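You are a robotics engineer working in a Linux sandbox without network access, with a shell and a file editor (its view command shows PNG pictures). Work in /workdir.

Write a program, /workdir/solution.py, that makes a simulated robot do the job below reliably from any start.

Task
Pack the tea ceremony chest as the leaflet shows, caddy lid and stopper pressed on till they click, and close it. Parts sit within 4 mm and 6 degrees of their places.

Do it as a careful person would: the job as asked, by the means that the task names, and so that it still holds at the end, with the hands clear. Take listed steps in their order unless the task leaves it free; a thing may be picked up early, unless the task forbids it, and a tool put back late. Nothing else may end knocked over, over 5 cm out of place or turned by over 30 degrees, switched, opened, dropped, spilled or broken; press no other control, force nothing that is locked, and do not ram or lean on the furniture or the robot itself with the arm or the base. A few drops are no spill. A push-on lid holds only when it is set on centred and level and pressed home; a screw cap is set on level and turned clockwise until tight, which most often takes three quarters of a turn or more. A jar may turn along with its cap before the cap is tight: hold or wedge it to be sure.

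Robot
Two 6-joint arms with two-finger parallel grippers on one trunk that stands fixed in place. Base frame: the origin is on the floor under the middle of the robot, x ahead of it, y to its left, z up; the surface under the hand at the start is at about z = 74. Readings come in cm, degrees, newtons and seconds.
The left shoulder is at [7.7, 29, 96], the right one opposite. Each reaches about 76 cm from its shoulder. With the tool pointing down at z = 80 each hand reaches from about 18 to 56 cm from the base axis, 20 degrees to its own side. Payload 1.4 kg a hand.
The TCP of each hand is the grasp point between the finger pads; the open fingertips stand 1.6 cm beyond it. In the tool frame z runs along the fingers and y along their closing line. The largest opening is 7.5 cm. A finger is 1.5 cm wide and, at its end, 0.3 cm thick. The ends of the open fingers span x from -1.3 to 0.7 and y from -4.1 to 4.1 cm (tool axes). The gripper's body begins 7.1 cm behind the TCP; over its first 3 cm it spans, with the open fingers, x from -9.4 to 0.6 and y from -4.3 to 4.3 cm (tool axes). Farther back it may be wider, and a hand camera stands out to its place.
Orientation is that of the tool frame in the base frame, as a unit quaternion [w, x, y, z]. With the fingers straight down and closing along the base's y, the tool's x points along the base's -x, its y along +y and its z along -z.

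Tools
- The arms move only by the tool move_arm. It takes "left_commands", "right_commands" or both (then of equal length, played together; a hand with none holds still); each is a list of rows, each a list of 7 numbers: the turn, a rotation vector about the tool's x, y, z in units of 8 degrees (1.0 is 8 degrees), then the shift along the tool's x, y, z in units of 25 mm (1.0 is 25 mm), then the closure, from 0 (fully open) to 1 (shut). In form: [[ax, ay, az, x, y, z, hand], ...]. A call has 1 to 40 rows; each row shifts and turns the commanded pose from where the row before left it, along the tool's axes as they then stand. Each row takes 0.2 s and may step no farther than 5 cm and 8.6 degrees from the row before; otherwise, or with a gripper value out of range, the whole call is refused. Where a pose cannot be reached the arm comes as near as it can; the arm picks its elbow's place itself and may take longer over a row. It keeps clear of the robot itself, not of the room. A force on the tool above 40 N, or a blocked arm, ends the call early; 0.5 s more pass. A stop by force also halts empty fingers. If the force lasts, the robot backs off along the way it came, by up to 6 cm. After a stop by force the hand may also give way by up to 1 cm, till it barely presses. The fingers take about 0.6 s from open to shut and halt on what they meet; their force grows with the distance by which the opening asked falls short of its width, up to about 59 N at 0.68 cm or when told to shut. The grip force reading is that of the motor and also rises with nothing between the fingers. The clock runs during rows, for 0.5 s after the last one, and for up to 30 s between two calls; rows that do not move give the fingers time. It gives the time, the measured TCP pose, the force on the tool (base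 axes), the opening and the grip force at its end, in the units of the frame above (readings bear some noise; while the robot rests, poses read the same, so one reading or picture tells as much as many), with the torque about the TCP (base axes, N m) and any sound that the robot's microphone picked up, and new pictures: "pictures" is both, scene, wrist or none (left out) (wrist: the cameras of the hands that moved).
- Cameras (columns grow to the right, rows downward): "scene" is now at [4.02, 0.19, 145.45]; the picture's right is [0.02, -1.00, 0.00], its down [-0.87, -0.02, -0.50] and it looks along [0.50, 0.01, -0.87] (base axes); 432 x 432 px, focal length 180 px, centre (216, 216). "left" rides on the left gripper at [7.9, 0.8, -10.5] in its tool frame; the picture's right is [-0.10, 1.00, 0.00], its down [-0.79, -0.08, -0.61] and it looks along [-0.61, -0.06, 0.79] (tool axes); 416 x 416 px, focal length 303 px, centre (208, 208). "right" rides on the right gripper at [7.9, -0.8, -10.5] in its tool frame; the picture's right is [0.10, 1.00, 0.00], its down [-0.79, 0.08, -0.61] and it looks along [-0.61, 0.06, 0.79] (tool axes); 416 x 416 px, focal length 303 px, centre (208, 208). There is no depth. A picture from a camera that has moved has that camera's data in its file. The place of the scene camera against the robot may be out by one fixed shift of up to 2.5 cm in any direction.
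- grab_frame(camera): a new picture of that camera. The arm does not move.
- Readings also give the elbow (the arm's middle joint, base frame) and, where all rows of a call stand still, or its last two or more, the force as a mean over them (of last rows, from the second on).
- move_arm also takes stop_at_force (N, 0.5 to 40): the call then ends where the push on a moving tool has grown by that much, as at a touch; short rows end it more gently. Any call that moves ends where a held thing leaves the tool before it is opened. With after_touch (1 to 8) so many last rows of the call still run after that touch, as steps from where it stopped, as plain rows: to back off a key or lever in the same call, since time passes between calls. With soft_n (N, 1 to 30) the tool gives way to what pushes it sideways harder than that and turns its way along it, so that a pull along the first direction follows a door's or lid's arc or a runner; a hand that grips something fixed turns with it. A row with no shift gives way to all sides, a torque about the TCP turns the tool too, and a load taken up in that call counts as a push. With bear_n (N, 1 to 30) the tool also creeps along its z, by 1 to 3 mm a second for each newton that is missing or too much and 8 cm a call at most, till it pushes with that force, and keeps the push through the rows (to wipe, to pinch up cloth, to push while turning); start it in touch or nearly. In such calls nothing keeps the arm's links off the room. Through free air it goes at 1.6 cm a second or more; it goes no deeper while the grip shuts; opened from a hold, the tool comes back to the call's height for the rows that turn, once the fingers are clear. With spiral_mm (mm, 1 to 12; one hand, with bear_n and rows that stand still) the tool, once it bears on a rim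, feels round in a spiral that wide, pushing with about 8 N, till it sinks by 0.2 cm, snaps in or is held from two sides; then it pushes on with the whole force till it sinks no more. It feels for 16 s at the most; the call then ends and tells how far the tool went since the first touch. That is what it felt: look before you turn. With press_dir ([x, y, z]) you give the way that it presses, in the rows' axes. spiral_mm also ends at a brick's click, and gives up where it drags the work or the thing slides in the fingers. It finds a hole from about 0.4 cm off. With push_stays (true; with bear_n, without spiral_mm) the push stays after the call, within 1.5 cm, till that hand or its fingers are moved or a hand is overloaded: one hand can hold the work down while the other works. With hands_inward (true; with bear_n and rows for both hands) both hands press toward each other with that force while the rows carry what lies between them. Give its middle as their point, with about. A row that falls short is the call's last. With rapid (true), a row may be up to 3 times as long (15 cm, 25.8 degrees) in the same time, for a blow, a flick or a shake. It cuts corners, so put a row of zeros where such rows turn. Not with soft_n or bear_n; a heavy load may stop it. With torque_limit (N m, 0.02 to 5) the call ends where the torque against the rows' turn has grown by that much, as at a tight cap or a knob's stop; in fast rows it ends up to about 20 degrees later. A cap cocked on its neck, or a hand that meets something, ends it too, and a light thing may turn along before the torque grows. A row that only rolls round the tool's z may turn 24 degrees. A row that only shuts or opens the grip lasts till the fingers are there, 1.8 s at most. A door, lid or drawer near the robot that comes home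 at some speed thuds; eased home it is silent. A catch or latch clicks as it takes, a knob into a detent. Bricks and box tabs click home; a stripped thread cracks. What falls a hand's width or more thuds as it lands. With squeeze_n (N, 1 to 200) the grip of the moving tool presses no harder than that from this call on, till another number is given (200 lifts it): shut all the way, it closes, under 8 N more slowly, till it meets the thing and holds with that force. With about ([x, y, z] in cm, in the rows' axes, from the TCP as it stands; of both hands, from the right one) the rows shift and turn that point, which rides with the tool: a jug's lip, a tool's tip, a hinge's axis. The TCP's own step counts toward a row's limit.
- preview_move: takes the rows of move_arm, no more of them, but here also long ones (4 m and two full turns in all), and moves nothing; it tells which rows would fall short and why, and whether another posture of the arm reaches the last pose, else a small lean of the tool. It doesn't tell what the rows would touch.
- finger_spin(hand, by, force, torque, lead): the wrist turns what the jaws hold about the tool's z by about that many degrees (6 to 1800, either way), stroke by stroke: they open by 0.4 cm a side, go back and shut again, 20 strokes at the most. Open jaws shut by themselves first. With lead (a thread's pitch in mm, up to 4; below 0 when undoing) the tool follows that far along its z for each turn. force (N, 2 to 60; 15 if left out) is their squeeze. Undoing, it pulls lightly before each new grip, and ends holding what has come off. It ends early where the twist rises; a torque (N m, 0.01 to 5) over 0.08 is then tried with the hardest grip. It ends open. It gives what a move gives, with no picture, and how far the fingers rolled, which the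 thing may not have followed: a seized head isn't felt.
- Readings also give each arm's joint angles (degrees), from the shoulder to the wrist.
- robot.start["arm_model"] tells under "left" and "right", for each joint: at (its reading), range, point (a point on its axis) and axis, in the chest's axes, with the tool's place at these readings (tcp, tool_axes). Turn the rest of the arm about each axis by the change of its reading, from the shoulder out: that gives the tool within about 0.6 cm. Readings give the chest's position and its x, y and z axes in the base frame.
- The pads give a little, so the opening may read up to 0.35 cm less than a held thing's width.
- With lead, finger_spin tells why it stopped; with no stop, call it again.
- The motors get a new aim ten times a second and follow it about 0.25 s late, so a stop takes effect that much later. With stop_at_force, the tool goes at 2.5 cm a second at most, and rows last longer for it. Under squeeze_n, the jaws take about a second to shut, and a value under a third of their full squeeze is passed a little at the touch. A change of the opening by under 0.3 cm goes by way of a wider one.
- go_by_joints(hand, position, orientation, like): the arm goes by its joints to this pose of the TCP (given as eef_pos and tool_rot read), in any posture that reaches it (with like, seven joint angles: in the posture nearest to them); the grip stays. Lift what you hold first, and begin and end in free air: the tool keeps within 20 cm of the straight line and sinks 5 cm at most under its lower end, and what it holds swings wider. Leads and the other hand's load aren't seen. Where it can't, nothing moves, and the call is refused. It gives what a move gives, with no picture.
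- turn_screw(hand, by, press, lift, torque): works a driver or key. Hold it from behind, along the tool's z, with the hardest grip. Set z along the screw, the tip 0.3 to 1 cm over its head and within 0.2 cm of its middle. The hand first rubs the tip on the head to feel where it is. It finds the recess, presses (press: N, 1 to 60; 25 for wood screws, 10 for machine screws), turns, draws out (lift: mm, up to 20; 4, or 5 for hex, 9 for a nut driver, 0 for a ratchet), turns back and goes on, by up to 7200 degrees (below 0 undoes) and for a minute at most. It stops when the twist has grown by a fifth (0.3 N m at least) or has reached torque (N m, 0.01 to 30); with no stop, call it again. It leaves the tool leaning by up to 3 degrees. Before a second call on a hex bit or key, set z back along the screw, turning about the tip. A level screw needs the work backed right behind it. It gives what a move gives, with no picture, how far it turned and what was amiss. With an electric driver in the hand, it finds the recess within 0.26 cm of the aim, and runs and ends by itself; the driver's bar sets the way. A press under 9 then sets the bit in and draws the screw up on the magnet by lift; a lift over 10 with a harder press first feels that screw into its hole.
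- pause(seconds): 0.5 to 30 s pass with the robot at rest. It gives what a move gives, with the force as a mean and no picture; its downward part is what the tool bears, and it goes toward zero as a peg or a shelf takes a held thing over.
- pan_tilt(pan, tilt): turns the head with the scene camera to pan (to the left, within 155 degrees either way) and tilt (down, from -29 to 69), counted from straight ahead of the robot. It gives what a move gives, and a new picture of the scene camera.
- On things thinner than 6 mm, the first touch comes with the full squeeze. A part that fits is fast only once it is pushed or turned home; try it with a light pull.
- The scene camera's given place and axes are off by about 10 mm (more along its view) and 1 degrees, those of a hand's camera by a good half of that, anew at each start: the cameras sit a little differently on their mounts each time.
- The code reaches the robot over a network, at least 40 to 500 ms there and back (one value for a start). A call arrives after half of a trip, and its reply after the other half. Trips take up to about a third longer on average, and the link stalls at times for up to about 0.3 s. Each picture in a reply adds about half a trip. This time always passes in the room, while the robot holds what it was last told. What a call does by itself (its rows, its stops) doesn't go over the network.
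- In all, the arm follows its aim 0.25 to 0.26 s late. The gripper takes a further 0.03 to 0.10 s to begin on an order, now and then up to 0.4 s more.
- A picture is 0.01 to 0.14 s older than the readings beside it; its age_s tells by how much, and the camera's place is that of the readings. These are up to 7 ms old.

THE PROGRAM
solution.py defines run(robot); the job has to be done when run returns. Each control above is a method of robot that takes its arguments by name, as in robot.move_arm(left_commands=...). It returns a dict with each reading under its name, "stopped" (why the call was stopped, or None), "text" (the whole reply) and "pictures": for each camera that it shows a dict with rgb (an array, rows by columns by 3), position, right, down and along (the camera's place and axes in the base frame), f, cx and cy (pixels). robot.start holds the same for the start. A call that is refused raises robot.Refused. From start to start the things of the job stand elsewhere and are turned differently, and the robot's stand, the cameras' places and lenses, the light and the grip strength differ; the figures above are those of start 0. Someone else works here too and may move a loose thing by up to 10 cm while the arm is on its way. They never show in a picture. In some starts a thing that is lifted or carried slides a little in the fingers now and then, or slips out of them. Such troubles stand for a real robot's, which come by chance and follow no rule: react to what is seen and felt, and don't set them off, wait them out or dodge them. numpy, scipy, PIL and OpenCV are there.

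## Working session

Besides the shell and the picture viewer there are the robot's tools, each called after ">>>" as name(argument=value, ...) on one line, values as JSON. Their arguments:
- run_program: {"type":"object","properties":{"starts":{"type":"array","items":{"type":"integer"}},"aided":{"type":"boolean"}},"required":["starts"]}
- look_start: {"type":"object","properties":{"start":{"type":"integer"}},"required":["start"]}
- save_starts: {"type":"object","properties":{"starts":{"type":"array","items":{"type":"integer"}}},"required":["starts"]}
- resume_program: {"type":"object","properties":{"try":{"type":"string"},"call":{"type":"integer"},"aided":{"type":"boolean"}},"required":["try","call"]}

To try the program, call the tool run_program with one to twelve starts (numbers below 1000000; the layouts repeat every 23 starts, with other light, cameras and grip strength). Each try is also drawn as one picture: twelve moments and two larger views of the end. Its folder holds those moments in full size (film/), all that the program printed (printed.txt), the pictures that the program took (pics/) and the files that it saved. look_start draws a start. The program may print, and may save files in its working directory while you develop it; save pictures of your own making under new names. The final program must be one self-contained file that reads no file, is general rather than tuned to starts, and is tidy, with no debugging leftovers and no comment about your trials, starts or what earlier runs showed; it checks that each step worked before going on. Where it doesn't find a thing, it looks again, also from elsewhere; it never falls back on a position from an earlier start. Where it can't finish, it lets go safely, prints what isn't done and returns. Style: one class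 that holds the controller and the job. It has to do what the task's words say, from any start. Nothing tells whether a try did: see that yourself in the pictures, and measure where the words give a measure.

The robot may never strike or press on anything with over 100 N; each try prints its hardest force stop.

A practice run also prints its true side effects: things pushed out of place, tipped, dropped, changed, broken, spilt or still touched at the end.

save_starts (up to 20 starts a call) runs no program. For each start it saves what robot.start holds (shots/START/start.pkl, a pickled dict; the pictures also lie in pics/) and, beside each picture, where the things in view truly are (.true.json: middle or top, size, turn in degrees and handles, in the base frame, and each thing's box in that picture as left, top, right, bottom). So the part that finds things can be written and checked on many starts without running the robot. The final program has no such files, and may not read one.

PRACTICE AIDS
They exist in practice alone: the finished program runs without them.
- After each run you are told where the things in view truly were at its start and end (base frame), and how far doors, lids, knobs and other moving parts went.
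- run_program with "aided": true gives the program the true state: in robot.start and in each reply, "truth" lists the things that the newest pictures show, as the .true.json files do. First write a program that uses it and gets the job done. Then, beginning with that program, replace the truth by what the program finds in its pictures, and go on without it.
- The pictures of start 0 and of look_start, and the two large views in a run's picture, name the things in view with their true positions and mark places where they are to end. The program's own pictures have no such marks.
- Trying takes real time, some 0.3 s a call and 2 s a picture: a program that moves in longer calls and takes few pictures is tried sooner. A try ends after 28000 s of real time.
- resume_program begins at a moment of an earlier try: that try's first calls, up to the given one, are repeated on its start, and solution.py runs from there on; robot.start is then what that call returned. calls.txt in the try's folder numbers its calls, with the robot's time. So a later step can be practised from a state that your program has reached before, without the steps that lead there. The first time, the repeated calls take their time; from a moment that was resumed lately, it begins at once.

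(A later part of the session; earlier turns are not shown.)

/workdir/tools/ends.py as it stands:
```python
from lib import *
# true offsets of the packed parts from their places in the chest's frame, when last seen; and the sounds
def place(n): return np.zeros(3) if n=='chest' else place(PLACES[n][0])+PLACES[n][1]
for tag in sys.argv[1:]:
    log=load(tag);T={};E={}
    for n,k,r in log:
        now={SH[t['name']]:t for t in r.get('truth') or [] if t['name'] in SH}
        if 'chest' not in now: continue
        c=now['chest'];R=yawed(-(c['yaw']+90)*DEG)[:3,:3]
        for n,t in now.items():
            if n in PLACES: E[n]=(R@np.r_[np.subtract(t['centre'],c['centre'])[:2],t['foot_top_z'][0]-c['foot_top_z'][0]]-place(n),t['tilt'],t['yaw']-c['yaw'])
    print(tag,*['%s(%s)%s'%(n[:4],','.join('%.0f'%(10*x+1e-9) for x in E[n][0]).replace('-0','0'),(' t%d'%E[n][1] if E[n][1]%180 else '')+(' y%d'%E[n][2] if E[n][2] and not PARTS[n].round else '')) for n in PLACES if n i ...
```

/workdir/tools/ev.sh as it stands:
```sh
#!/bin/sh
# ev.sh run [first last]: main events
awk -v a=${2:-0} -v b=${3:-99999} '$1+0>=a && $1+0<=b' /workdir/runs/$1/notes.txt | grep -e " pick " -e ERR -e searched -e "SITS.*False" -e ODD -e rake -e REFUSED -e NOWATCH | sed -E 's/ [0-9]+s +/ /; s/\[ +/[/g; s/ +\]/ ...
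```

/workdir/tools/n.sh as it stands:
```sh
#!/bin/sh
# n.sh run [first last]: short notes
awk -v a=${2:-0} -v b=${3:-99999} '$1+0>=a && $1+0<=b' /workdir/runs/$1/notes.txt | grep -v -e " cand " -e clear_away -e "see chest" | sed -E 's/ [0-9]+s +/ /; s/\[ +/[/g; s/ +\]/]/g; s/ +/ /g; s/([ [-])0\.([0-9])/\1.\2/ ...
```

>>> run_program(starts=[17,30,48,31,55,56,35,37,38,43,44,45], aided=true)

```text
start 17: the program ran to its end; ended at 1279 s after 779 calls; force stops 0; side effects: none; picture: runs/030_start17/film.png
truly, at the start (base frame, cm): tea chest middle [58.0, 7.0, 79.3], turned -90.0 degrees; matcha bowl middle [56.3, -12.5, 77.8], turned -90.0 degrees; purple pad middle [63.8, -28.2, 75.4], turned -160.0 degrees; red caddy middle [45.0, -10.6, 76.6], turned 154.0 degrees; black tube middle [32.9, -22.2, 77.5], turned -1.0 degrees; bamboo whisk middle [61.4, -20.4, 78.4], turned 81.0 degrees; blue sweets jar middle [30.8, -11.3, 77.0], turned 82.0 degrees; pink holder middle [30.4, 36.5, 75.3], turned -88.0 degrees; linen roll middle [34.5, -33.7, 74.9], turned 0.0 degrees; upper tier middle [58.0, 32.2, 76.6], turned -90.0 degrees; scoop case middle [45.5, 34.5, 75.8], turned -90.0 degrees; folded hand fan middle [38.0, 33.0, 75.8], turned -90.0 degrees; chest lid middle [40.0, 7.0, 76.3], turned -90.0 degrees; caddy lid middle [39.0, -37.9, 75.0], turned 148.0 degrees; straw stopper middle [54.5, -29.2, 76.1], turned -117.0 degrees; green work board middle [49.5, 7.0, 74.9], turned -90.0 degrees
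truly, at the end (base frame, cm): tea chest middle [41.3, 4.5, 79.3], turned -89.0 degrees; upper tier middle [41.4, 4.4, 84.6], turned 91.0 degrees; chest lid middle [41.4, 4.4, 86.9], turned -89.0 degrees; green work board middle [49.5, 7.0, 74.9], turned -90.0 degrees
Trying again: the cap slipped out of the fingers
The chest is packed and closed.
calls 780 real 2167 cpu 168

start 30: the program ran to its end; ended at 1158 s after 690 calls; force stops 0; side effects: none; picture: runs/030_start30/film.png
truly, at the start (base frame, cm): tea chest middle [53.0, 2.0, 79.3], turned -90.0 degrees; matcha bowl middle [55.7, -18.6, 77.8], turned -18.0 degrees; red caddy middle [38.7, -23.2, 76.6], turned -91.0 degrees; black tube middle [55.2, -32.6, 77.5], turned 94.0 degrees; bamboo whisk middle [25.7, -25.4, 77.4], turned -9.0 degrees; blue sweets jar middle [29.1, -18.9, 77.5], turned 172.0 degrees; pink holder middle [28.3, 33.9, 77.0], turned -53.0 degrees; linen roll middle [32.9, -29.9, 78.0], turned -105.0 degrees; upper tier middle [53.0, 27.2, 76.6], turned -90.0 degrees; scoop case middle [39.2, 38.7, 75.8], turned 70.0 degrees; folded hand fan middle [33.0, 28.0, 75.8], turned -90.0 degrees; chest lid middle [35.0, 2.0, 76.3], turned -90.0 degrees; caddy lid middle [41.1, -41.7, 75.0], turned 90.0 degrees; straw stopper middle [54.8, -40.5, 75.1], turned -151.0 degrees; green work board middle [44.5, 2.0, 74.9], turned -90.0 degrees
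truly, at the end (base frame, cm): tea chest middle [39.5, -0.9, 79.3], turned -90.0 degrees; upper tier middle [39.5, -0.9, 84.6], turned -90.0 degrees; chest lid middle [39.5, -1.0, 86.9], turned -89.0 degrees; green work board middle [44.5, 2.0, 74.9], turned -90.0 degrees
Trying again: the chest is not where it was
The chest is packed and closed.
calls 691 real 1970 cpu 121

start 48: the program ran to its end; ended at 1121 s after 649 calls; force stops 0; side effects: none; picture: runs/030_start48/film.png
truly, at the start (base frame, cm): tea chest middle [53.0, 2.0, 79.3], turned -90.0 degrees; matcha bowl middle [51.3, -17.5, 77.8], turned -90.0 degrees; purple pad middle [31.9, -27.4, 75.4], turned 138.0 degrees; red caddy middle [43.9, -31.4, 76.6], turned 148.0 degrees; black tube middle [59.1, -39.4, 76.5], turned 101.0 degrees; bamboo whisk middle [41.9, -24.7, 78.4], turned 21.0 degrees; blue sweets jar middle [55.7, -25.9, 77.5], turned 77.0 degrees; pink holder middle [32.0, 26.6, 77.0], turned -1.0 degrees; linen roll middle [28.5, -18.9, 78.0], turned 17.0 degrees; upper tier middle [53.0, 27.2, 76.6], turned -90.0 degrees; scoop case middle [38.5, 33.2, 75.8], turned 74.0 degrees; folded hand fan middle [25.6, 26.6, 74.9], turned 85.0 degrees; chest lid middle [35.0, 2.0, 76.3], turned -90.0 degrees; caddy lid middle [41.5, -39.4, 75.0], turned -33.0 degrees; straw stopper middle [35.8, -22.3, 76.1], turned -92.0 degrees; green work board middle [44.5, 2.0, 74.9], turned -90.0 degrees
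truly, at the end (base frame, cm): tea chest middle [40.5, -1.0, 79.3], turned -90.0 degrees; upper tier middle [40.5, -1.1, 84.6], turned -90.0 degrees; chest lid middle [40.4, -1.1, 86.9], turned -90.0 degrees; green work board middle [44.5, 2.0, 74.9], turned -90.0 degrees
Trying again: the cap is not where it was
The chest is packed and closed.
calls 650 real 1851 cpu 121

start 31: the program ran to its end; ended at 1161 s after 743 calls; force stops 0; side effects: none; picture: runs/030_start31/film.png
truly, at the start (base frame, cm): tea chest middle [53.0, -3.0, 79.3], turned -90.0 degrees; matcha bowl middle [50.2, -22.8, 77.8], turned 83.0 degrees; purple pad middle [49.5, -42.1, 74.4], turned -56.0 degrees; red caddy middle [32.6, -25.0, 76.6], turned -76.0 degrees; black tube middle [66.6, -36.6, 76.0], turned 83.0 degrees; bamboo whisk middle [34.7, -35.0, 78.4], turned 159.0 degrees; blue sweets jar middle [39.2, -42.5, 76.5], turned -172.0 degrees; pink holder middle [51.5, 14.0, 77.0], turned -21.0 degrees; linen roll middle [46.5, -34.7, 78.0], turned -158.0 degrees; upper tier middle [56.9, 30.2, 76.6], turned 9.0 degrees; scoop case middle [40.5, 24.5, 75.8], turned -90.0 degrees; folded hand fan middle [37.1, 30.5, 75.8], turned 90.0 degrees; chest lid middle [35.0, -3.0, 76.3], turned -90.0 degrees; caddy lid middle [27.0, -41.7, 75.5], turned 1.0 degrees; straw stopper middle [38.9, -30.4, 76.1], turned 119.0 degrees; green work board middle [44.5, -3.0, 74.9], turned -90.0 degrees
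truly, at the end (base frame, cm): tea chest middle [39.4, -2.1, 79.3], turned -91.0 degrees; upper tier middle [39.4, -2.2, 84.6], turned -91.0 degrees; chest lid middle [39.3, -2.2, 86.9], turned -91.0 degrees; green work board middle [44.5, -3.0, 74.9], turned -90.0 degrees
Trying again: the tube is not where it was
Trying again: the pad is blocked from this side
The chest is packed and closed.
calls 744 real 1932 cpu 151

start 55: the program ran to its end; ended at 936 s after 574 calls; force stops 0; side effects: none; picture: runs/030_start55/film.png
truly, at the start (base frame, cm): tea chest middle [52.8, -2.2, 79.3], turned -91.0 degrees; matcha bowl middle [50.9, -21.7, 77.8], turned -91.0 degrees; purple pad middle [54.2, -33.3, 75.4], turned 90.0 degrees; red caddy middle [39.3, -26.2, 76.6], turned 41.0 degrees; black tube middle [57.7, -42.0, 76.5], turned 27.0 degrees; bamboo whisk middle [47.2, -44.6, 77.4], turned -102.0 degrees; blue sweets jar middle [25.1, -27.9, 77.0], turned 165.0 degrees; pink holder middle [58.9, 23.6, 77.0], turned 112.0 degrees; linen roll middle [39.7, -39.9, 77.0], turned 173.0 degrees; upper tier middle [46.3, 29.7, 76.6], turned 81.0 degrees; scoop case middle [28.6, 24.8, 75.8], turned 81.0 degrees; folded hand fan middle [33.2, 24.0, 75.8], turned -91.0 degrees; chest lid middle [34.8, -2.0, 76.3], turned -91.0 degrees; caddy lid middle [39.3, -33.6, 76.0], turned 171.0 degrees; straw stopper middle [28.5, -42.0, 74.9], turned -3.0 degrees; green work board middle [44.3, -2.1, 74.9], turned -91.0 degrees
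truly, at the end (base frame, cm): tea chest middle [39.4, -1.7, 79.3], turned -91.0 degrees; upper tier middle [39.4, -1.7, 84.6], turned -91.0 degrees; chest lid middle [39.5, -1.7, 86.9], turned -91.0 degrees; green work board middle [44.3, -2.1, 74.9], turned -91.0 degrees
The chest is packed and closed.
calls 575 real 1657 cpu 113

start 56: the program ran to its end; ended at 1099 s after 751 calls; force stops 0; side effects: none; picture: runs/030_start56/film.png
truly, at the start (base frame, cm): tea chest middle [53.0, 12.3, 79.3], turned -90.0 degrees; matcha bowl middle [51.4, -7.2, 77.8], turned -90.0 degrees; purple pad middle [72.0, -14.5, 74.4], turned -63.0 degrees; red caddy middle [28.8, -28.3, 76.2], turned -18.0 degrees; black tube middle [36.7, -12.5, 77.5], turned 132.0 degrees; bamboo whisk middle [56.0, -24.4, 78.4], turned 6.0 degrees; blue sweets jar middle [63.6, -15.4, 76.5], turned -162.0 degrees; pink holder middle [40.8, 28.2, 77.0], turned -90.0 degrees; linen roll middle [48.8, -27.5, 77.0], turned -90.0 degrees; upper tier middle [52.8, 37.5, 76.6], turned -90.0 degrees; scoop case middle [41.3, 48.4, 75.8], turned 84.0 degrees; folded hand fan middle [27.6, 35.3, 75.8], turned -78.0 degrees; chest lid middle [35.0, 12.2, 76.3], turned -90.0 degrees; caddy lid middle [46.0, -33.1, 75.0], turned 20.0 degrees; green work board middle [44.5, 12.3, 74.9], turned -90.0 degrees
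truly, at the end (base frame, cm): tea chest middle [41.7, 9.6, 79.3], turned -89.0 degrees; upper tier middle [41.8, 9.5, 84.6], turned -89.0 degrees; chest lid middle [41.8, 9.5, 86.9], turned -89.0 degrees; green work board middle [44.5, 12.3, 74.9], turned -90.0 degrees
The chest is packed and closed.
calls 752 real 1910 cpu 116

start 35: the program ran to its end; ended at 1394 s after 756 calls; force stops 0; side effects: none; picture: runs/030_start35/film.png
truly, at the start (base frame, cm): tea chest middle [57.6, -13.8, 79.3], turned -91.0 degrees; matcha bowl middle [55.4, -33.3, 77.8], turned -91.0 degrees; red caddy middle [43.2, -31.7, 76.6], turned 175.0 degrees; bamboo whisk middle [39.9, -56.9, 75.2], turned 164.0 degrees; blue sweets jar middle [47.6, -56.2, 76.5], turned 46.0 degrees; pink holder middle [31.4, 19.5, 76.0], turned -116.0 degrees; linen roll middle [34.9, -32.2, 78.0], turned 55.0 degrees; upper tier middle [58.3, 11.3, 76.6], turned -91.0 degrees; scoop case middle [46.6, 8.9, 75.8], turned -98.0 degrees; folded hand fan middle [38.3, 12.7, 75.8], turned -91.0 degrees; chest lid middle [39.6, -13.4, 76.3], turned -91.0 degrees; caddy lid middle [47.4, -44.0, 76.0], turned 125.0 degrees; straw stopper middle [35.2, -51.5, 75.1], turned 29.0 degrees; green work board middle [49.1, -13.6, 74.9], turned -91.0 degrees
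truly, at the end (base frame, cm): tea chest middle [40.8, -12.2, 79.3], turned -93.0 degrees; upper tier middle [40.7, -12.3, 84.6], turned -93.0 degrees; chest lid middle [40.7, -12.3, 86.9], turned -93.0 degrees; green work board middle [49.1, -13.6, 74.9], turned -91.0 degrees
Trying again: the chest is not where it was
The chest is packed and closed.
calls 757 real 2199 cpu 137

start 37: the program ran to its end; ended at 1352 s after 802 calls; force stops 0; side effects: none; picture: runs/030_start37/film.png
truly, at the start (base frame, cm): tea chest middle [58.0, -8.0, 79.3], turned -90.0 degrees; matcha bowl middle [56.3, -27.5, 77.8], turned -90.0 degrees; purple pad middle [32.9, -45.6, 75.2], turned -91.0 degrees; red caddy middle [45.8, -25.0, 76.6], turned -90.0 degrees; black tube middle [71.6, -43.6, 76.0], turned 91.0 degrees; bamboo whisk middle [32.6, -31.5, 78.4], turned -15.0 degrees; blue sweets jar middle [43.6, -32.9, 77.5], turned 4.0 degrees; pink holder middle [46.0, 8.0, 77.0], turned -90.0 degrees; upper tier middle [58.0, 17.2, 76.6], turned -90.0 degrees; scoop case middle [45.5, 19.5, 75.8], turned -90.0 degrees; folded hand fan middle [34.4, 30.1, 75.7], turned -107.0 degrees; chest lid middle [40.0, -8.0, 76.3], turned -90.0 degrees; straw stopper middle [65.6, -36.1, 76.1], turned 39.0 degrees; green work board middle [49.5, -8.0, 74.9], turned -90.0 degrees
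truly, at the end (base frame, cm): tea chest middle [39.6, -5.3, 79.3], turned -94.0 degrees; upper tier middle [39.5, -5.3, 84.6], turned -94.0 degrees; chest lid middle [39.5, -5.3, 86.9], turned -94.0 degrees; green work board middle [49.5, -8.0, 74.9], turned -90.0 degrees
The chest is packed and closed.
calls 803 real 2184 cpu 128

start 38: the program ran to its end; ended at 1141 s after 819 calls; force stops 0; side effects: none; picture: runs/030_start38/film.png
truly, at the start (base frame, cm): tea chest middle [58.0, 7.0, 79.3], turned -90.0 degrees; matcha bowl middle [56.3, -12.5, 77.8], turned -90.0 degrees; purple pad middle [54.6, -34.1, 74.4], turned -154.0 degrees; red caddy middle [46.6, -17.6, 76.6], turned 65.0 degrees; black tube middle [34.7, -32.5, 76.9], turned -46.0 degrees; bamboo whisk middle [72.7, -26.3, 75.2], turned 98.0 degrees; blue sweets jar middle [47.4, -34.3, 75.9], turned -180.0 degrees; pink holder middle [38.3, 21.5, 77.0], turned -16.0 degrees; linen roll middle [63.4, -18.1, 78.0], turned 83.0 degrees; upper tier middle [58.0, 32.2, 76.6], turned -90.0 degrees; scoop case middle [46.1, 44.3, 75.8], turned -94.0 degrees; folded hand fan middle [38.0, 33.0, 75.8], turned -90.0 degrees; chest lid middle [40.0, 7.0, 76.3], turned -90.0 degrees; caddy lid middle [31.7, -16.4, 75.8], turned -164.0 degrees; straw stopper middle [38.9, -20.6, 76.1], turned -94.0 degrees; green work board middle [49.5, 7.0, 74.9], turned -90.0 degrees
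truly, at the end (base frame, cm): tea chest middle [41.7, 4.6, 79.3], turned -89.0 degrees; matcha bowl middle [41.5, 9.8, 78.4], turned -81.0 degrees; purple pad middle [41.8, 10.1, 77.6], turned -81.0 degrees; red caddy middle [41.8, 10.1, 79.7], turned 89.0 degrees; black tube middle [45.0, -1.9, 78.1], turned 32.0 degrees; bamboo whisk middle [45.0, -2.1, 79.4], turned 90.0 degrees; blue sweets jar middle [38.5, -2.4, 78.1], turned -76.0 degrees; linen roll middle [63.4, -18.1, 78.0], turned 83.0 degrees; upper tier middle [58.0, 32.2, 76.6], turned -90.0 degrees; scoop case middle [46.1, 44.3, 75.8], turned -94.0 degrees; folded hand fan middle [38.0, 33.0, 75.8], turned -90.0 degrees; chest lid middle [34.6, 62.0, 75.3], turned 45.0 degrees; caddy lid middle [31.7, -16.4, 75.8], turned -164.0 degrees; green work board middle [49.5, 7.0, 74.9], turned -90.0 degrees
Trying again: the whisk is not where it was
Stopped: the caddy could not be brought to its place.  Not done: caddy, linen, cap, tier, fan, case, lid.
calls 820 real 2042 cpu 207

start 43: the program ran to its end; ended at 1225 s after 839 calls; force stops 0; side effects: none; picture: runs/030_start43/film.png
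truly, at the start (base frame, cm): tea chest middle [57.4, -2.6, 79.3], turned -90.0 degrees; matcha bowl middle [55.7, -22.1, 77.8], turned -90.0 degrees; purple pad middle [51.3, -33.3, 75.4], turned -76.0 degrees; red caddy middle [41.4, -20.8, 76.6], turned 110.0 degrees; black tube middle [37.8, -37.8, 77.5], turned -15.0 degrees; bamboo whisk middle [34.0, -17.7, 78.4], turned -176.0 degrees; blue sweets jar middle [69.8, -30.4, 75.8], turned -96.0 degrees; pink holder middle [33.0, 28.2, 77.0], turned 136.0 degrees; linen roll middle [51.3, -43.5, 74.9], turned -180.0 degrees; upper tier middle [57.4, 22.6, 76.6], turned -90.0 degrees; scoop case middle [45.7, 28.3, 75.8], turned -85.0 degrees; folded hand fan middle [41.4, 25.5, 75.8], turned -93.0 degrees; chest lid middle [39.4, -2.6, 76.3], turned -90.0 degrees; straw stopper middle [34.1, -28.3, 76.1], turned 44.0 degrees; green work board middle [48.9, -2.6, 74.9], turned -90.0 degrees
truly, at the end (base frame, cm): tea chest middle [39.8, -2.8, 79.3], turned -91.0 degrees; upper tier middle [39.7, -2.8, 84.6], turned -91.0 degrees; chest lid middle [39.6, -2.9, 86.9], turned -91.0 degrees; green work board middle [48.9, -2.6, 74.9], turned -90.0 degrees
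Trying again: the linen is blocked from this side
Trying again: the cap is not where it was
The chest is packed and closed.
calls 840 real 2077 cpu 147

start 44: the program ran to its end; ended at 681 s after 249 calls; force stops 5, the hardest at 40 N; side effects: none; picture: runs/030_start44/film.png
truly, at the start (base frame, cm): tea chest middle [58.0, -3.0, 79.3], turned -90.0 degrees; matcha bowl middle [69.3, -30.7, 76.8], turned 99.0 degrees; purple pad middle [56.2, -19.4, 75.4], turned 89.0 degrees; red caddy middle [45.8, -20.0, 76.6], turned -90.0 degrees; black tube middle [56.3, -33.0, 77.5], turned 32.0 degrees; bamboo whisk middle [43.3, -45.2, 77.4], turned 138.0 degrees; blue sweets jar middle [33.6, -27.4, 77.5], turned 57.0 degrees; pink holder middle [32.9, 21.2, 77.0], turned 69.0 degrees; linen roll middle [62.2, -20.9, 78.0], turned 78.0 degrees; upper tier middle [58.0, 22.2, 76.6], turned -90.0 degrees; scoop case middle [45.5, 24.5, 75.8], turned -90.0 degrees; folded hand fan middle [39.8, 20.6, 75.8], turned 106.0 degrees; chest lid middle [40.0, -3.0, 76.3], turned -90.0 degrees; caddy lid middle [59.9, -50.9, 75.0], turned 94.0 degrees; straw stopper middle [41.7, -39.2, 76.1], turned -33.0 degrees
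truly, at the end (base frame, cm): tea chest middle [40.8, -1.5, 79.3], turned -91.0 degrees; matcha bowl middle [75.1, -24.9, 76.8], turned 99.0 degrees; purple pad middle [56.2, -19.4, 75.4], turned 89.0 degrees; red caddy middle [45.8, -20.0, 76.6], turned -90.0 degrees; black tube middle [43.9, -8.1, 78.1], turned 18.0 degrees; bamboo whisk middle [43.3, -45.2, 77.4], turned 138.0 degrees; blue sweets jar middle [33.6, -27.4, 77.5], turned 57.0 degrees; pink holder middle [32.9, 21.2, 77.0], turned 69.0 degrees; linen roll middle [62.2, -20.9, 78.0], turned 78.0 degrees; upper tier middle [58.0, 22.2, 76.6], turned -90.0 degrees; scoop case middle [45.5, 24.5, 75.8], turned -90.0 degrees; folded hand fan middle [39.8, 20.6, 75.8], turned 106.0 degrees; chest lid middle [34.5, 51.9, 75.3], turned 45.0 degrees; caddy lid middle [59.9, -50.9, 75.0], turned 94.0 degrees; straw stopper middle [41.7, -39.2, 76.1], turned -33.0 degrees; green work board middle [49.5, -3.0, 74.9], turned -90.0 degrees
Trying again: the bowl is not where it was
Trying again: the bowl is nowhere to be seen
Trying again: the right hand cannot reach [ 81. -25.  80.]
Trying again: an arm was stopped on its way
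Trying again: an arm was stopped on its way
Trying again: an arm was stopped on its way
Trying again: an arm was stopped on its way
Stopped: the bowl could not be brought to its place.  Not done: bowl, holder, jar, stopper, pad, whisk, caddy, linen, cap, tier, fan, case, lid.
calls 250 real 1255 cpu 221

start 45: the program ran to its end; ended at 1169 s after 741 calls; force stops 0; side effects: none; picture: runs/030_start45/film.png
truly, at the start (base frame, cm): tea chest middle [58.0, 7.0, 79.3], turned -90.0 degrees; matcha bowl middle [46.8, -12.6, 77.8], turned -79.0 degrees; purple pad middle [58.0, -37.3, 74.4], turned 119.0 degrees; red caddy middle [50.5, -22.1, 76.6], turned 101.0 degrees; black tube middle [57.1, -27.5, 77.5], turned -172.0 degrees; bamboo whisk middle [40.1, -31.7, 77.4], turned -148.0 degrees; blue sweets jar middle [33.3, -24.7, 77.5], turned -93.0 degrees; linen roll middle [66.0, -9.4, 78.0], turned 53.0 degrees; upper tier middle [58.0, 32.2, 76.6], turned -90.0 degrees; scoop case middle [45.5, 34.5, 75.8], turned -90.0 degrees; folded hand fan middle [38.1, 37.0, 75.8], turned -75.0 degrees; chest lid middle [40.0, 7.0, 76.3], turned -90.0 degrees; caddy lid middle [67.0, -21.9, 75.9], turned 169.0 degrees; straw stopper middle [38.3, -13.2, 76.1], turned 77.0 degrees; green work board middle [49.5, 7.0, 74.9], turned -90.0 degrees
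truly, at the end (base frame, cm): tea chest middle [40.6, 5.3, 79.3], turned -89.0 degrees; upper tier middle [40.7, 5.2, 84.6], turned -89.0 degrees; chest lid middle [40.7, 5.3, 86.9], turned -89.0 degrees; green work board middle [49.5, 7.0, 74.9], turned -90.0 degrees
The chest is packed and closed.
calls 742 real 1990 cpu 129
```

```bash
cd /workdir/tools; python ends.py $(cd ../runs; ls -d 030_*) | sed -E 's/[a-z]+\(-?[0-2],-?[0-2],-?[01]\) ?//g'; ./ev.sh 030_start38 | tail -30; echo; ./ev.sh 030_start44 | tail -30
```

```text
030_start17 y180 ['snap', 'snap']
030_start30 y1 ['snap', 'pop', 'snap', 'snap']
030_start31 ['snap', 'snap']
030_start35 ['snap', 'snap']
030_start37 ['snap', 'pop', 'snap', 'snap']
030_start38 pad(2,3,0) cadd(2,3,0) line(253,-213,-10) cap(-104,-260,-70) t20 tier(168,273,-80) y-1 fan(4,285,-86) y-1 case(15,396,-96) t7 y-5 lid(-61,575,-116) y134 ['snap']
030_start43 whis(0,3,0) ['snap', 'snap']
030_start44 bowl(347,-280,-16) hold(-43,244,-6) jar(-34,-190,-6) stop(49,-307,-49) pad(157,-228,-22) whis(0,-370,-20) cadd(53,-236,-31) line(257,-172,-10) cap(200,-543,-68) tier(168,240,-80) y1 fan(22,221,-86) y197 case(6,261,-86) y1 lid(-72,533,-116) y136 []
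030_start45 ['snap', 'snap']
030_start48 ['snap', 'snap']
030_start55 ['snap', 'snap']
030_start56 ['snap', 'snap']
137 pick holder left h3.3 p10 last at [37.1 21.4 74.9] t0 TRUE [38.3 21.5 77.0] 0
173 pick jar right h2.0 p55 stage at [46.4 -31.6 75.8] t89 TRUE [47.4 -34.3 75.9] 90
195 pick jar right h4.8 p20 last at [53.5 -23.7 75.0] t0 TRUE [54.6 -24.0 77.5] 0
225 pick stopper right h1.8 p15 last at [37.9 -20.4 75.] t0 TRUE [38.9 -20.6 76.1] 0
269 ODD {'heard': 'snap'}
272 pick pad right h1.0 p20 last at [53.7 -33.9 73.9] t0 TRUE [54.6 -34.1 74.4] 0
309 SITS pad False bel [-0.25 0. -0.] t1.3 TRUE [-0.1 -0.1 0.] t0
309 pick pad left h1.1 p15 last at [40.1 9.91 77.2] t1 TRUE [41.4 9.7 77.6] 0
347 pick whisk right h1.1 p140 stage at [68.4 -26.5 75.4] t95 TRUE [72.7 -26.3 75.2] 95
371 pick whisk right h4.4 p60 stage at [32.8 -34.3 75.5] t94 TRUE [34.5 -37.9 75.2] 96
374 ERR pick the whisk is not where it was
393 searched whisk 18 [32.8 -34.4 75.4] TRUE [34.5 -37.9 75.2]
393 pick whisk right h5.8 p65 stage at [32.8 -34.4 75.4] t95 TRUE [34.5 -37.9 75.2] 96
419 pick whisk left h5.7 p25 last at [43.4 24.6 74.9] t0 TRUE [44.7 24.5 78.4] 0
467 pick caddy right h2.3 p30 last at [45.5 -17.4 74.9] t0 TRUE [46.6 -17.6 76.6] 0
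506 SITS caddy False bel [0.16 0.29 0.04] t0.8 TRUE [0.31 0.29 0.02] t0
506 pick caddy right h2.3 p30 last at [40.4 10.2 78.1] t1 TRUE [41.7 10.1 79.7] 0
539 SITS caddy False bel [0.36 0.53 0.03] t0.4 TRUE [0.41 0.49 0.02] t0
539 pick caddy right h2.3 p30 last at [40.6 10.5 78.1] t0 TRUE [41.9 10.3 79.7] 0
596 SITS caddy False bel [0.23 0.2 0.06] t0.9 TRUE [0.3 0.19 0.02] t0
596 pick caddy right h2.3 p30 last at [40.6 10.1 78.2] t1 TRUE [41.8 10.0 79.7] 0
647 SITS caddy False bel [0.46 0.43 0.07] t0.7 TRUE [0.51 0.39 0.02] t0
647 pick caddy right h2.3 p30 last at [40.8 10.4 78.2] t1 TRUE [42.0 10.2 79.7] 0
703 SITS caddy False bel [0.14 0.45 0.05] t0.9 TRUE [0.21 0.5 0.02] t0
703 pick caddy right h2.3 p30 last at [40.5 10.4 78.1] t1 TRUE [41.7 10.3 79.7] 0
733 SITS caddy False bel [0.24 0.25 0.05] t0.9 TRUE [0.31 0.29 0.02] t0
733 pick caddy right h2.3 p30 last at [40.6 10.2 78.1] t1 TRUE [41.8 10.1 79.7] 0
769 SITS caddy False bel [0.34 0.4 0.07] t1.0 TRUE [0.51 0.39 0.02] t0
769 pick caddy right h2.3 p30 last at [40.7 10.3 78.1] t1 TRUE [42.0 10.2 79.7] 0
816 ERR persist the caddy could not be brought to its place

32 pick lid left h2.3 p20 last at [39.0 -3.5 74.9] t0 TRUE [40.0 -3.0 76.3] 0
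55 pick chest right h7.0 p25 last at [57.0 -3.74 75.0] t0 TRUE [58.0 -3.0 79.3] 0
71 pick tube right h4.4 p25 last at [54.9 -33.7 75.] t0 TRUE [56.3 -33.0 77.5] 0
119 pick bowl right h4.7 p40 last at [68.0 -31.5 74.] t0 TRUE [69.3 -30.7 76.8] 0
122 ERR pick the bowl is not where it was
176 NOWATCH left
176 searched bowl 52 [74.1 -25.8 74.] TRUE [75.1 -24.9 76.8]
176 pick bowl right h4.7 p45 last at [74.1 -25.8 74.] t0 TRUE [75.1 -24.9 76.8] 0
180 rake bowl
234 NOWATCH left
237 NOWATCH left
237 ERR search the bowl is nowhere to be seen
238 rake bowl
241 ERR rake the right hand cannot reach [81. -25. 80.]
242 ODD {'stopped': 'stopped in row 5 (right hand): the force on the tool passed its limit at 40 N (the readings are from after the stop); the command
242 ERR recover an arm was stopped on its way
243 ODD {'stopped': 'stopped in row 6 (right hand): the force on the tool passed its limit at 40 N (the readings are from after the stop); the command
243 ERR recover an arm was stopped on its way
244 ODD {'stopped': 'stopped in row 4 (right hand): the force on the tool passed its limit at 40 N (the readings are from after the stop); the command
244 ERR recover an arm was stopped on its way
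245 ODD {'stopped': 'stopped in row 4 (right hand): the force on the tool passed its limit at 40 N (the readings are from after the stop); the command
245 ERR recover an arm was stopped on its way
245 ERR persist the bowl could not be brought to its place
246 ODD {'stopped': 'stopped in row 5 (right hand): the force on the tool passed its limit at 40 N (the readings are from after the stop); the command
246 ERR recover an arm was stopped on its way
247 ODD {'stops so far': '5 the hardest at 40 N'}
249 ODD {'stops so far': '5 the hardest at 40 N'}
```

```bash
cd /workdir/tools; ./n.sh 030_start38 467 541 | cut -c1-170; grep "SITS pad\|SITS bowl" ../runs/030_start38/notes.txt
```

```text
467 see whisk True l75/56 r90/28 bel [-.05 -.14 .09] t1.3 TRUE [-0. -.2 0.] t0
467 SITS whisk True bel [-.05 -.14 .09] t1.3 TRUE [-0. -.2 0.] t0
467 == caddy pack
467 pick caddy right h2.3 p30 last at [45.57 -17.46 74.99] t0 TRUE [46.6, -17.6, 76.6] 0
467 park left 15
471 see caddy True r75/183 
473 see caddy True r69/184 
474 settle 0 [-.08 .05 0.]
475 picked caddy True w 4.41
477 see caddy True r71/131 
483 see bowl True l61/71 r84/156 bel [-.03 .01 -.04] t0.2 TRUE [-.11 0. -.02] t0
483 see caddy True l53/25 r64/131 l52/22 r70/134 l66/16 r71/133 bel [.17 -.09 6.72] t0.4 TRUE [.2 -.1 6.72] t0
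486 see bowl True l46/54 r69/200 l57/52 r72/201 l59/52 r73/205 bel [-.03 .01 -.04] t0.1 TRUE [-.11 0. -.02] t0
486 see caddy True l53/17 r56/130 l69/19 r72/133 l65/18 r73/132 bel [-.22 -.19 1.08] t0.9 TRUE [.1 -0. .82] t0
494 settle 8 [-.14 .04 .01]
496 see bowl True l41/51 r73/189 bel [-.03 .01 -.03] t0.2 TRUE [-.11 0. -.02] t0
496 see caddy True l23/17 r73/117 l70/15 r73/117 l78/14 r73/118 bel [-.09 .14 .34] t0.9 TRUE [.21 .3 .02] t1
497 settle 1 [-.06 0. -.02]
499 see bowl True l40/52 r73/196 bel [-.03 .01 -.03] t0.2 TRUE [-.11 0. -.02] t0
499 see caddy True l19/16 r71/118 l73/14 r71/118 l68/12 r71/118 bel [.01 .07 .34] t0.4 TRUE [.31 .29 .12] t0
500 @dipped tool [.01 .09 .22] F [-.4, -1.8, 3.3] bel [.01 .09 .23] t0.4 TRUE [.31 .29 .02] t0
501 @home tool [.04 .12 .17] F [.7, 1.1, 4.5] bel [.05 .13 .17] t0.5 TRUE [.41 .29 .02] t0
506 see caddy True l69/71 r77/184 bel [.16 .29 .04] t0.8 TRUE [.31 .29 .02] t0
506 SITS caddy False bel [.16 .29 .04] t0.8 TRUE [.31 .29 .02] t0
506 pick caddy right h2.3 p30 last at [40.48 10.27 78.19] t1 TRUE [41.7, 10.1, 79.7] 0
509 see caddy True r78/190 bel [.17 .27 .04] t0.8 TRUE [.31 .29 .02] t0
511 see caddy True r73/182 bel [.16 .26 .03] t0.8 TRUE [.31 .29 .02] t0
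516 settle 4 [-.03 .01 -.08]
517 picked caddy True w 4.41
519 see caddy True r63/128 r70/131 r71/130 bel [-.1 .02 6.82] t0.8 TRUE [.2 .2 6.62] t0
525 see bowl True l75/50 r84/139 bel [-.03 .01 -.03] t0.2 TRUE [-.11 0. -.02] t0
525 see caddy True l50/30 r74/131 bel [-.01 .09 7.45] t2.0 TRUE [.31 .29 7.12] t0
528 see bowl True l74/30 r73/196 bel [-.03 .01 -.03] t0.3 TRUE [-.11 0. -.02] t0
528 see caddy True l29/12 r68/112 l64/10 r70/112 l65/12 r69/112 bel [-.26 -.13 .37] t1.7 TRUE [.1 .1 -.08] t3
530 settle 2 [-.03 .03 .06]
532 see bowl True l75/29 r66/224 bel [-.03 .01 -.03] t0.3 TRUE [-.11 0. -.02] t0
532 see caddy True l42/11 r74/117 bel [.04 .13 .37] t1.2 TRUE [.41 .39 -.08] t2
533 @dipped tool [.07 .18 .28] F [-1.1, -1.0, 3.6] bel [.05 .14 .28] t1.2 TRUE [.41 .39 -.08] t2
534 @home tool [.16 .26 .34] F [4.5, 4.6, .3] bel [.16 .26 .34] t0.8 TRUE [.41 .49 .02] t0
539 see caddy True l74/61 r76/172 bel [.36 .53 .03] t0.4 TRUE [.41 .49 .02] t0
539 SITS caddy False bel [.36 .53 .03] t0.4 TRUE [.41 .49 .02] t0
539 pick caddy right h2.3 p30 last at [40.69 10.5 78.16] t0 TRUE [41.9, 10.3, 79.7] 0
137 277s  SITS bowl True bel [ 0.11 -0.02 -0.01] t0.5 TRUE [ 0.09 -0.1  -0.02] t0
309 510s  SITS pad False bel [-0.25  0.   -0.  ] t1.3 TRUE [-0.1 -0.1  0. ] t0
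347 556s  SITS pad True bel [-0.14 -0.07 -0.11] t0.6 TRUE [-0.1  0.   0. ] t0
```

```bash
cd /workdir; cat src/g_motion.py src/e_class.py
```

```text
    # ---------------------------------------------------------------------------- motion

    def anchor(self, hand):
        """Give an arm in free air a known command again, by an absolute move to where it is."""
        arm, q = self.arms[hand], self.state.q[hand]
        T = forward(hand, q)[0]
        turn = twist_of(T)[3:]
        quaternion = np.r_[np.cos(norm(turn) / 2), unit(turn) * np.sin(norm(turn) / 2)]
        with suppress(self.robot.Refused):
            self.note(self.robot.go_by_joints(hand=hand, position=T[:3, 3].tolist(), orientation=quaternion.tolist(),
                                              like=np.insert(q / DEG, 2, 0).tolist()))
            arm.command, arm.lost = q, False

    def send(self, commands, **options):
        """Play a list of joint commands for each of the given hands."""
        rows = {hand: rows_between(hand, [self.arms[hand].command, *path], self.arms[hand].opening)
                for hand, path in commands.items()}
        length, starts = max(map(len, rows.values())), {hand: self.at(hand)[:3, 3] for hand in SIDE}
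        for own in rows.values():
            own += [[0.0] * 6 + own[-1][6:]] * (length - len(own))
        for first in range(0, length, 40):
            reply = self.note(self.robot.move_arm(**{hand + "_commands": own[first:first + 40]
                                                     for hand, own in rows.items()}, **options))
            short = bool(reply["stopped"]) or any("out of reach" in key for key in reply)
            if short:
                break
        for hand, path in commands.items():
            arm = self.arms[hand]
            arm.command = self.state.q[hand] if short else path[-1]
            arm.lost |= short
        for hand, arm in self.arms.items():
            name = self.held(hand)
            if name and self.state.opening[hand] < max(arm.width - 0.6, 0.3 * arm.width):
                back = (starts[hand] - self.at(hand)[:3, 3]) * (1, 1, 0)
                T = shifted(self.at(name), back * 5 / max(norm(back), 10))
                self.put(name, shifted(T, -UP * depth_under(name, T, self.parts(name))), "board")
                self.lose(name, "slipped out of the fingers")
        if short:
            raise RuntimeError("an arm was stopped on its way")
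        return reply

    def leads(self, hand, q):
        """How far each joint's command must be ahead of it to move it down, and to move it up."""
        load = strains(hand, q, 0)[2]
        return np.outer([-1, 1], BAND + 0.07 * DEG * abs(load)) + 0.025 * DEG * load + self.arms[hand].leads.T

    def follow(self, paths, free=True, rest=0, **options):
        """Move through lists of motor angles, commanding each joint ahead by its friction."""
        commands, ways, before = {}, {}, self.state.q
        for hand, path in paths.items():
            commands[hand], way = [], np.zeros(6)
            for q, step in zip(path, np.diff([before[hand], *path], axis=0)):
                way = np.where(abs(step) > 0.02 * DEG, np.sign(step), way * (step * way > 0))
                down, up = self.leads(hand, q)
                commands[hand].append(q + (up + down) / 2 + way * (up - down) / 2)
            commands[hand] += commands[hand][-1:] * rest
            ways[hand] = way
        reply = self.send(commands, **options)
        for hand in paths:
            self.learn_friction(hand, ways[hand], self.state.q[hand] - before[hand], free and not self.state.bearing[hand])
        return reply

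    def learn_friction(self, hand, way, gone, free):
        """After a move in free air, note how far behind its command each joint came to rest."""
        arm, q = self.arms[hand], self.state.q[hand]
        keep = np.exp(-0.02 - abs(gone).max() / (60 * DEG))
        arm.leads, arm.doubt = keep * arm.leads, keep ** 2 * arm.doubt + (1 - keep ** 2) * BAND_DOUBT
        for j, misses in enumerate((arm.command - q - self.leads(hand, q)).T):
            slid = abs(gone[j]) > 0.15 * DEG and abs(gone).max() < 4 * DEG
            edge = int((gone[j] if slid else way[j] or misses.sum()) > 0)
            if free and (slid or way[j] or misses.prod() > 0):
                gain = arm.doubt[j, edge] / (arm.doubt[j, edge, edge] + LANDING[j] ** 2)
                arm.leads[j] += gain * misses[edge]
                arm.doubt[j] -= np.outer(gain, arm.doubt[j, edge])

    def levers(self, hand, point):
        """How each joint shifts a point of the tool and turns the tool, in base axes."""
        tool, _, twists = forward(hand, self.state.q[hand])
        return adjoint(pose(-apply(tool, point))) @ twists

    def settle(self, hand, goal, point, tolerances, tries, slant=UP):
        """Creep up on a tool pose till a point of the tool is close to its place: across a slant, along it, and in angle."""
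        wanted = forward(hand, self.reach(hand, goal))[0]
        scale = np.diag(1 / np.repeat(tolerances, (2, 1, 2, 1)))
        scale[:2, 2] = -slant[:2] / tolerances[0]
        for _ in range(tries):
            q = self.state.q[hand]
            tool = forward(hand, q)[0]
            if self.state.bearing[hand]:
                wanted = shifted(wanted, UP * max(apply(tool - wanted, point)[2] + 0.07, 0))
            error = scale @ np.r_[apply(wanted, point) - apply(tool, point), twist_of(wanted @ inverse(tool))[3:]]
            doubt = np.sqrt(self.arms[hand].doubt.diagonal(0, 1, 2).T + LANDING ** 2)
            step = cheapest_step(scale @ self.levers(hand, point), error, 0.6 * doubt)
            if norm(error) < 1.5 or not step.any():
                break
            self.follow({hand: [q + 0.7 * step, q + step]}, rest=1)

    def reach(self, hand, T):
        q = self.motor_joints(hand, T)
        if joint_room(q) < 0.5 * DEG:
            raise RuntimeError("the %s hand cannot reach %s" % (hand, T[:3, 3].round()))
        return q

    def line(self, hand, *goals, speed=0.35, free=True):
        """Move the tool along straight lines through some poses."""
        path = [self.state.q[hand]]
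        for start, goal in zip((self.at(hand), *goals), goals):
            step = twist_of(inverse(start) @ goal)
            path += [self.reach(hand, start @ nudge(step * share)) for share in np.linspace(0, 1, 7)[1:]]
        self.make_way(hand, path[2::2], ARM_GAP - 0.8)
        self.follow({hand: paced(hand, path, speed)}, free, rest=1)

    def safe_height(self):
        """The height above which nothing stands, wherever the parts are."""
        return self.at(self.box)[2, 3] + RIMS[self.box] if self.box in self.nodes else TABLE + 10

    def route(self, hand, goal):
        """The lowest arched joint path to a goal that keeps the hand and its load clear of the parts, and well above them."""
        name, start, base = self.held(hand), self.state.q[hand], self.at(hand + " base")
        balls, parts, best = hand_balls(self.state.opening[hand]), self.parts(*self.contents(hand)), (-1.0, None)
        if name:
            balls = np.vstack([balls, np.pad(apply(self.nodes[name].local, PARTS[name].points), ((0, 0), (0, 1)))])
        for height in TABLE + np.arange(6, 37, 2):
            path = rounded(hand, [start, raised(hand, start, height), raised(hand, goal, height), goal])
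            tools = np.array([base @ forward(hand, q + self.arms[hand].errors[0])[0] for q in path])
            points, away = apply(tools, balls[:, :3]), norm(tools[:, None, :2, 3] - tools[[0, -1], :2, 3])
            room = np.min([clearance(points, parts) - balls[:, 3], body_gaps(tools, balls) + 3,
                           2 + (points[..., 2] - self.safe_height()) / 4], -1)
            spare = (room - np.minimum(2.5, (room[:, None, [0, -1]] + 0.25 * away - 0.3).min(-1))).min()
            best = max(best, (spare, path), key=lambda pair: pair[0])
            if spare >= 0:
                break
        if best[1] is None:
            raise RuntimeError("the %s hand has no free way" % hand)
        return best[1]

    def arm_gap(self, hand, path, others=()):
        """How near an arm comes, along a joint path, to the other one: as it stands, and at some other angles."""
        own, other = (np.vstack([arm_balls(arm, q, OPEN_HAND) for q in angles])
                      for arm, angles in ((hand, path), (OTHER[hand], [self.state.q[OTHER[hand]], *others])))
        return (cdist(own[:, :3], other[:, :3]) - own[:, 3:] - other[:, 3]).min()

    def make_way(self, hand, path, gap):
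        """Park the other arm if it is idle and near a joint path of this one."""
        for outward in (15, 55):
            if not self.held(OTHER[hand]) and self.arm_gap(hand, path) < gap:
                self.park(OTHER[hand], outward)

    def travel(self, hand, T):
        """Take a hand over the parts to a pose."""
        if self.arms[hand].lost:
            self.anchor(hand)
        path = self.route(hand, self.reach(hand, T))
        self.make_way(hand, path, ARM_GAP)
        self.follow({hand: paced(hand, path, 0.6 if self.held(hand) else 0.9)}, rest=1)
        self.anchor(hand)

    def park(self, hand, outward=15):
        """Swing an idle arm out to its own side, by the way that leaves it most room."""
        if self.arms[hand].lost:
            self.anchor(hand)
        q, goal = self.state.q[hand], joints_for(hand, parked(hand, outward))
        up, out = raised(hand, q, TABLE + 17) - q, np.eye(6)[0] * np.clip(goal[0] - q[0], -25 * DEG, 0)

        def room(path):
            tools = np.array([self.at(hand) @ inverse(forward(hand, q)[0]) @ forward(hand, step)[0] for step in path])
            return min(self.arm_gap(hand, path) - 1.5, gaps(tools, OPEN_HAND, self.parts()).min(), 2)

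        paths = [rounded(hand, [q, q + first, q + up + out, goal]) for first in (up, up + out / 3, up + out, out / 3, out)]
        self.follow({hand: paced(hand, max(paths, key=lambda path: room(path[2:]) + room(path[6:])))})

    def set_opening(self, hand, opening):
        self.arms[hand].opening = min(opening, WIDE)
        self.send({hand: [self.arms[hand].command]}, squeeze_n=SQUEEZE)

    def relax(self, hand):
        """Take the strain off an arm that bears on something."""
        self.send({hand: [self.state.q[hand]]})

# How little is known at first about each kind of strain, joint by joint, and how much is left over.
STRAIN_DOUBT = np.array([[0.6, 0.7, 0.7, 2.0, 1.7, 2.4], [0.1, 0, 0, 0.15, 0.12, 0.12],
                         [0, 0.05, 0.08, 0.5, 0.5, 0.5], [0, 0, 0, 0.15, 0.15, 0.15]]) * DEG
STRAIN_USUAL = np.outer([0, -0.13, -0.02, -0.13, 0], np.ones(6)) * DEG
DRIFT = 0.12 * DEG


class Packer:
    """Drives both arms, keeps track of the parts and does the job."""

    def __init__(self, robot):
        self.robot, self.troubles = robot, (RuntimeError, ValueError, LookupError, robot.Refused)
        self.state = read_state(robot.start, None)
        self.covariance = np.zeros((0, 0))
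        self.arms = {hand: Record(command=self.state.q[hand], leads=np.zeros((6, 2)), opening=WIDE,
                                  doubt=BAND_DOUBT, lost=True, sliding=False, errors=STRAIN_USUAL.copy(),
                                  slot=self.new_slot(np.r_[STRAIN_DOUBT.ravel(), np.full(6, DRIFT)]))
                     for hand in SIDE}
        self.nodes, self.gains, self.reserved, self.done = {}, {}, [], []
        self.box, self.clicks, self.tours, self.landings = "chest", 0, 0, dict.fromkeys(PLACES, 0)
        self.missing, self.last_found, self.chest_left_at, self.mishaps = set(), None, np.zeros(2), []
        for hand in SIDE:
            self.put(hand + " base", pose(shoulder(hand), (0, -0.7 * DEG, 0)) @ pose(-shoulder(hand)))
            self.loosen(hand + " base", (1.2, 0.5, 0.4), (0.3 * DEG, 0.5 * DEG, 0), pose(shoulder(hand)))
            mount = inverse(forward(hand, self.state.q[hand])[0]) @ camera_pose(robot.start["pictures"][hand])
            self.put(hand + " camera", self.at(hand) @ mount, hand)
            self.loosen(hand + " camera", (0.35, 0.35, 0.7), 0.35 * DEG)
```

```bash
cd /workdir/runs; for r in 029_* 030_*; do echo -n "${r#*start}: "; grep -E "SITS (pad|caddy)" $r/notes.txt | grep bel | sed -E 's/.*SITS (.)[a-z]+ (.)[a-z]+ bel \[ *([-0-9.]+) +([-0-9.]+).*TRUE \[ *([-0-9.]+) +([-0-9.]+).*/\1\2 \3 \4 \5 \6/' | awk '{printf "%s(%.0f,%.0f|%.0f,%.0f) ", $1, $2*10,$3*10,$4*10,$5*10}'; echo; done; cat ../src/f_belief.py
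```

```text
16: pT(-0,-0|0,-1) cF(0,1|1,1) cT(-1,1|1,1) 
17: 
18: pT(-1,-1|-2,-1) cT(-1,1|-0,1) 
23: pT(-0,1|-0,1) cT(0,1|1,1) 
25: pT(-0,-0|0,1) cT(0,-1|1,0) 
27: pF(2,2|2,2) pT(-1,1|-1,1) cT(-0,-0|1,-0) 
29: pT(0,0|0,0) cT(1,1|1,1) 
30: 
34: pF(0,3|0,1) pF(1,2|1,2) pT(1,-0|1,-1) cT(0,-1|0,-1) 
36: pT(-1,0|-1,0) cT(-0,0|0,0) 
42: pT(0,1|0,1) cT(1,1|1,1) 
5: pT(-1,1|-1,0) cF(1,-2|1,-2) cT(1,1|0,0) 
17: pT(-0,-0|-1,-1) cF(1,3|0,3) cT(1,1|1,-0) 
30: pT(-0,-1|-1,-2) cT(0,1|1,1) 
31: pF(-1,-1|-1,-0) pF(-2,-1|-1,-1) pT(1,-1|0,0) cT(1,1|1,1) 
35: pT(1,0|0,0) cT(0,1|0,0) 
37: pF(-0,3|-1,2) pF(2,-0|1,1) pT(2,1|1,1) cT(-0,-1|0,0) 
38: pF(-2,0|-1,-1) pT(-1,-1|-1,0) cF(2,3|3,3) cF(4,5|4,5) cF(2,2|3,2) cF(5,4|5,4) cF(1,4|2,5) cF(2,2|3,3) cF(3,4|5,4) 
43: pT(1,0|0,0) cT(-0,-0|0,0) 
44: 
45: pF(3,2|2,2) pT(0,1|0,0) cF(1,2|1,1) cT(0,0|0,0) 
48: pT(-0,1|-1,0) cT(-0,1|0,0) 
55: pT(2,1|1,1) cT(1,1|1,1) 
56: pT(-0,-1|-1,-1) cF(4,-1|4,-1) cT(1,0|1,-0) 
    # ---------------------------------------------------------------------------- belief
    # One Kalman filter holds the errors of both arms and the poses of all cameras and parts.
    # Each pose is kept relative to what carries it: a hand, another part, or the room (None).

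    def new_slot(self, sigmas):
        first = len(self.covariance)
        self.covariance = np.pad(self.covariance, (0, len(sigmas)))
        self.covariance[first:, first:] = np.diag(sigmas ** 2)
        return slice(first, first + len(sigmas))

    def note(self, reply):
        self.advance(read_state(reply, self.state))
        sounds = reply.get("heard") or ""
        self.clicks += sounds.count("snap") - sounds.count("pop")
        return reply

    def advance(self, state):
        """Pass on to other readings; the farther an arm went, the less of its drift is known."""
        before, self.state = self.state, state
        for hand, arm in self.arms.items():
            keep = np.exp(-abs(self.state.q[hand] - before.q[hand]).max() / (30 * DEG))
            drift = np.arange(arm.slot.stop - 6, arm.slot.stop)
            arm.errors[-1] *= keep
            self.covariance[drift] *= keep
            self.covariance[:, drift] *= keep
            self.covariance[drift, drift] += (1 - keep ** 2) * DRIFT ** 2

    def locate(self, name):
        """A pose in the base frame, and its twist for each of the filter's unknowns."""
        slope = np.zeros((6, len(self.covariance)))
        if name is None:
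            return np.eye(4), slope
        if name in SIDE:
            causes = np.vstack([self.state.strains[name], np.ones(6)])
            T, _, twists = forward(name, self.state.q[name] + (causes * self.arms[name].errors).sum(0))
            base, slope = self.locate(name + " base")
            slope[:, self.arms[name].slot] = adjoint(base) @ np.hstack([twists * cause for cause in causes])
            return base @ T, slope
        node = self.nodes[name]
        T, slope = self.locate(node.parent)
        slope[:, node.slot] = adjoint(T @ node.local)
        return T @ node.local, slope

    def at(self, name):
        return self.locate(name)[0]

    def motor_joints(self, hand, T):
        """The motor angles that truly bring the tool to a pose."""
        q, errors = joints_for(hand, inverse(self.at(hand + " base")) @ T), self.arms[hand].errors
        return q - (strains(hand, q, self.state.play[hand]) * errors[:-1]).sum(0) - errors[-1]

    def body(self, hand, q=None, fingers=False):
        """Balls that cover an arm at its present motor angles, or at others."""
        balls = arm_balls(hand, (self.state.q[hand] if q is None else q) + self.arms[hand].errors[0],
                          hand_balls(self.state.opening[hand]) if fingers else HAND_BALLS)
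        return np.c_[apply(self.at(hand + " base"), balls[:, :3]), balls[:, 3]]

    def relation(self, name, reference):
        """How each unknown moves a thing, in its own axes, against another."""
        T, slope = self.locate(name)
        return adjoint(inverse(T)) @ (slope - self.locate(reference)[1])

    def put(self, name, T, parent=None):
        """Take a thing to be exactly at a pose, carried by parent."""
        slot = self.nodes[name].slot if name in self.nodes else self.new_slot(np.zeros(6))
        self.nodes[name] = Record(parent=parent, local=inverse(self.at(parent)) @ T, slot=slot)
        self.covariance[slot] = self.covariance[:, slot] = 0

    def attach(self, name, parent):
        """Hand a thing over to another carrier, keeping all that is known of its pose."""
        node, change = self.nodes[name], np.eye(len(self.covariance))
        change[node.slot] = self.relation(name, parent)
        self.covariance = change @ self.covariance @ change.T
        node.parent, node.local = parent, inverse(self.at(parent)) @ self.at(name)

    def loosen(self, name, shift, turn, frame=None):
        """Allow that a thing has moved by about so much, in the axes of a frame or in its own."""
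        slot = self.nodes[name].slot
        self.covariance[slot, slot] += scatter(shift, turn, None if frame is None else inverse(self.at(name)) @ frame)

    def update(self, slope, information, pull, trust=0.9):
        """Take in a fit.  It may be a mismatch, so it never removes all of the doubt."""
        across = self.covariance @ slope.T
        gain = across @ inverse(np.eye(6) + information @ (slope @ across + FIT_FLOOR))
        step = gain @ pull
        self.covariance -= trust * gain @ information @ across.T
        self.covariance = (self.covariance + self.covariance.T) / 2
        for arm in self.arms.values():
            arm.errors += step[arm.slot].reshape(-1, 6)
        for node in self.nodes.values():
            node.local = node.local @ nudge(step[node.slot])

    def lose(self, name, why):
        """Break off a step, and have a part looked for anew."""
        self.missing.add(name)
        raise RuntimeError("the %s %s" % (name, why))

    def parts(self, *without):
        return {name: self.at(name) for name in PARTS if name in self.nodes and name not in without}

    def contents(self, carrier):
        direct = [name for name in PARTS if name in self.nodes and self.nodes[name].parent == carrier]
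        return direct + [inner for name in direct for inner in self.contents(name)]

    def held(self, hand):
        return next(iter(self.contents(hand)), None)
```

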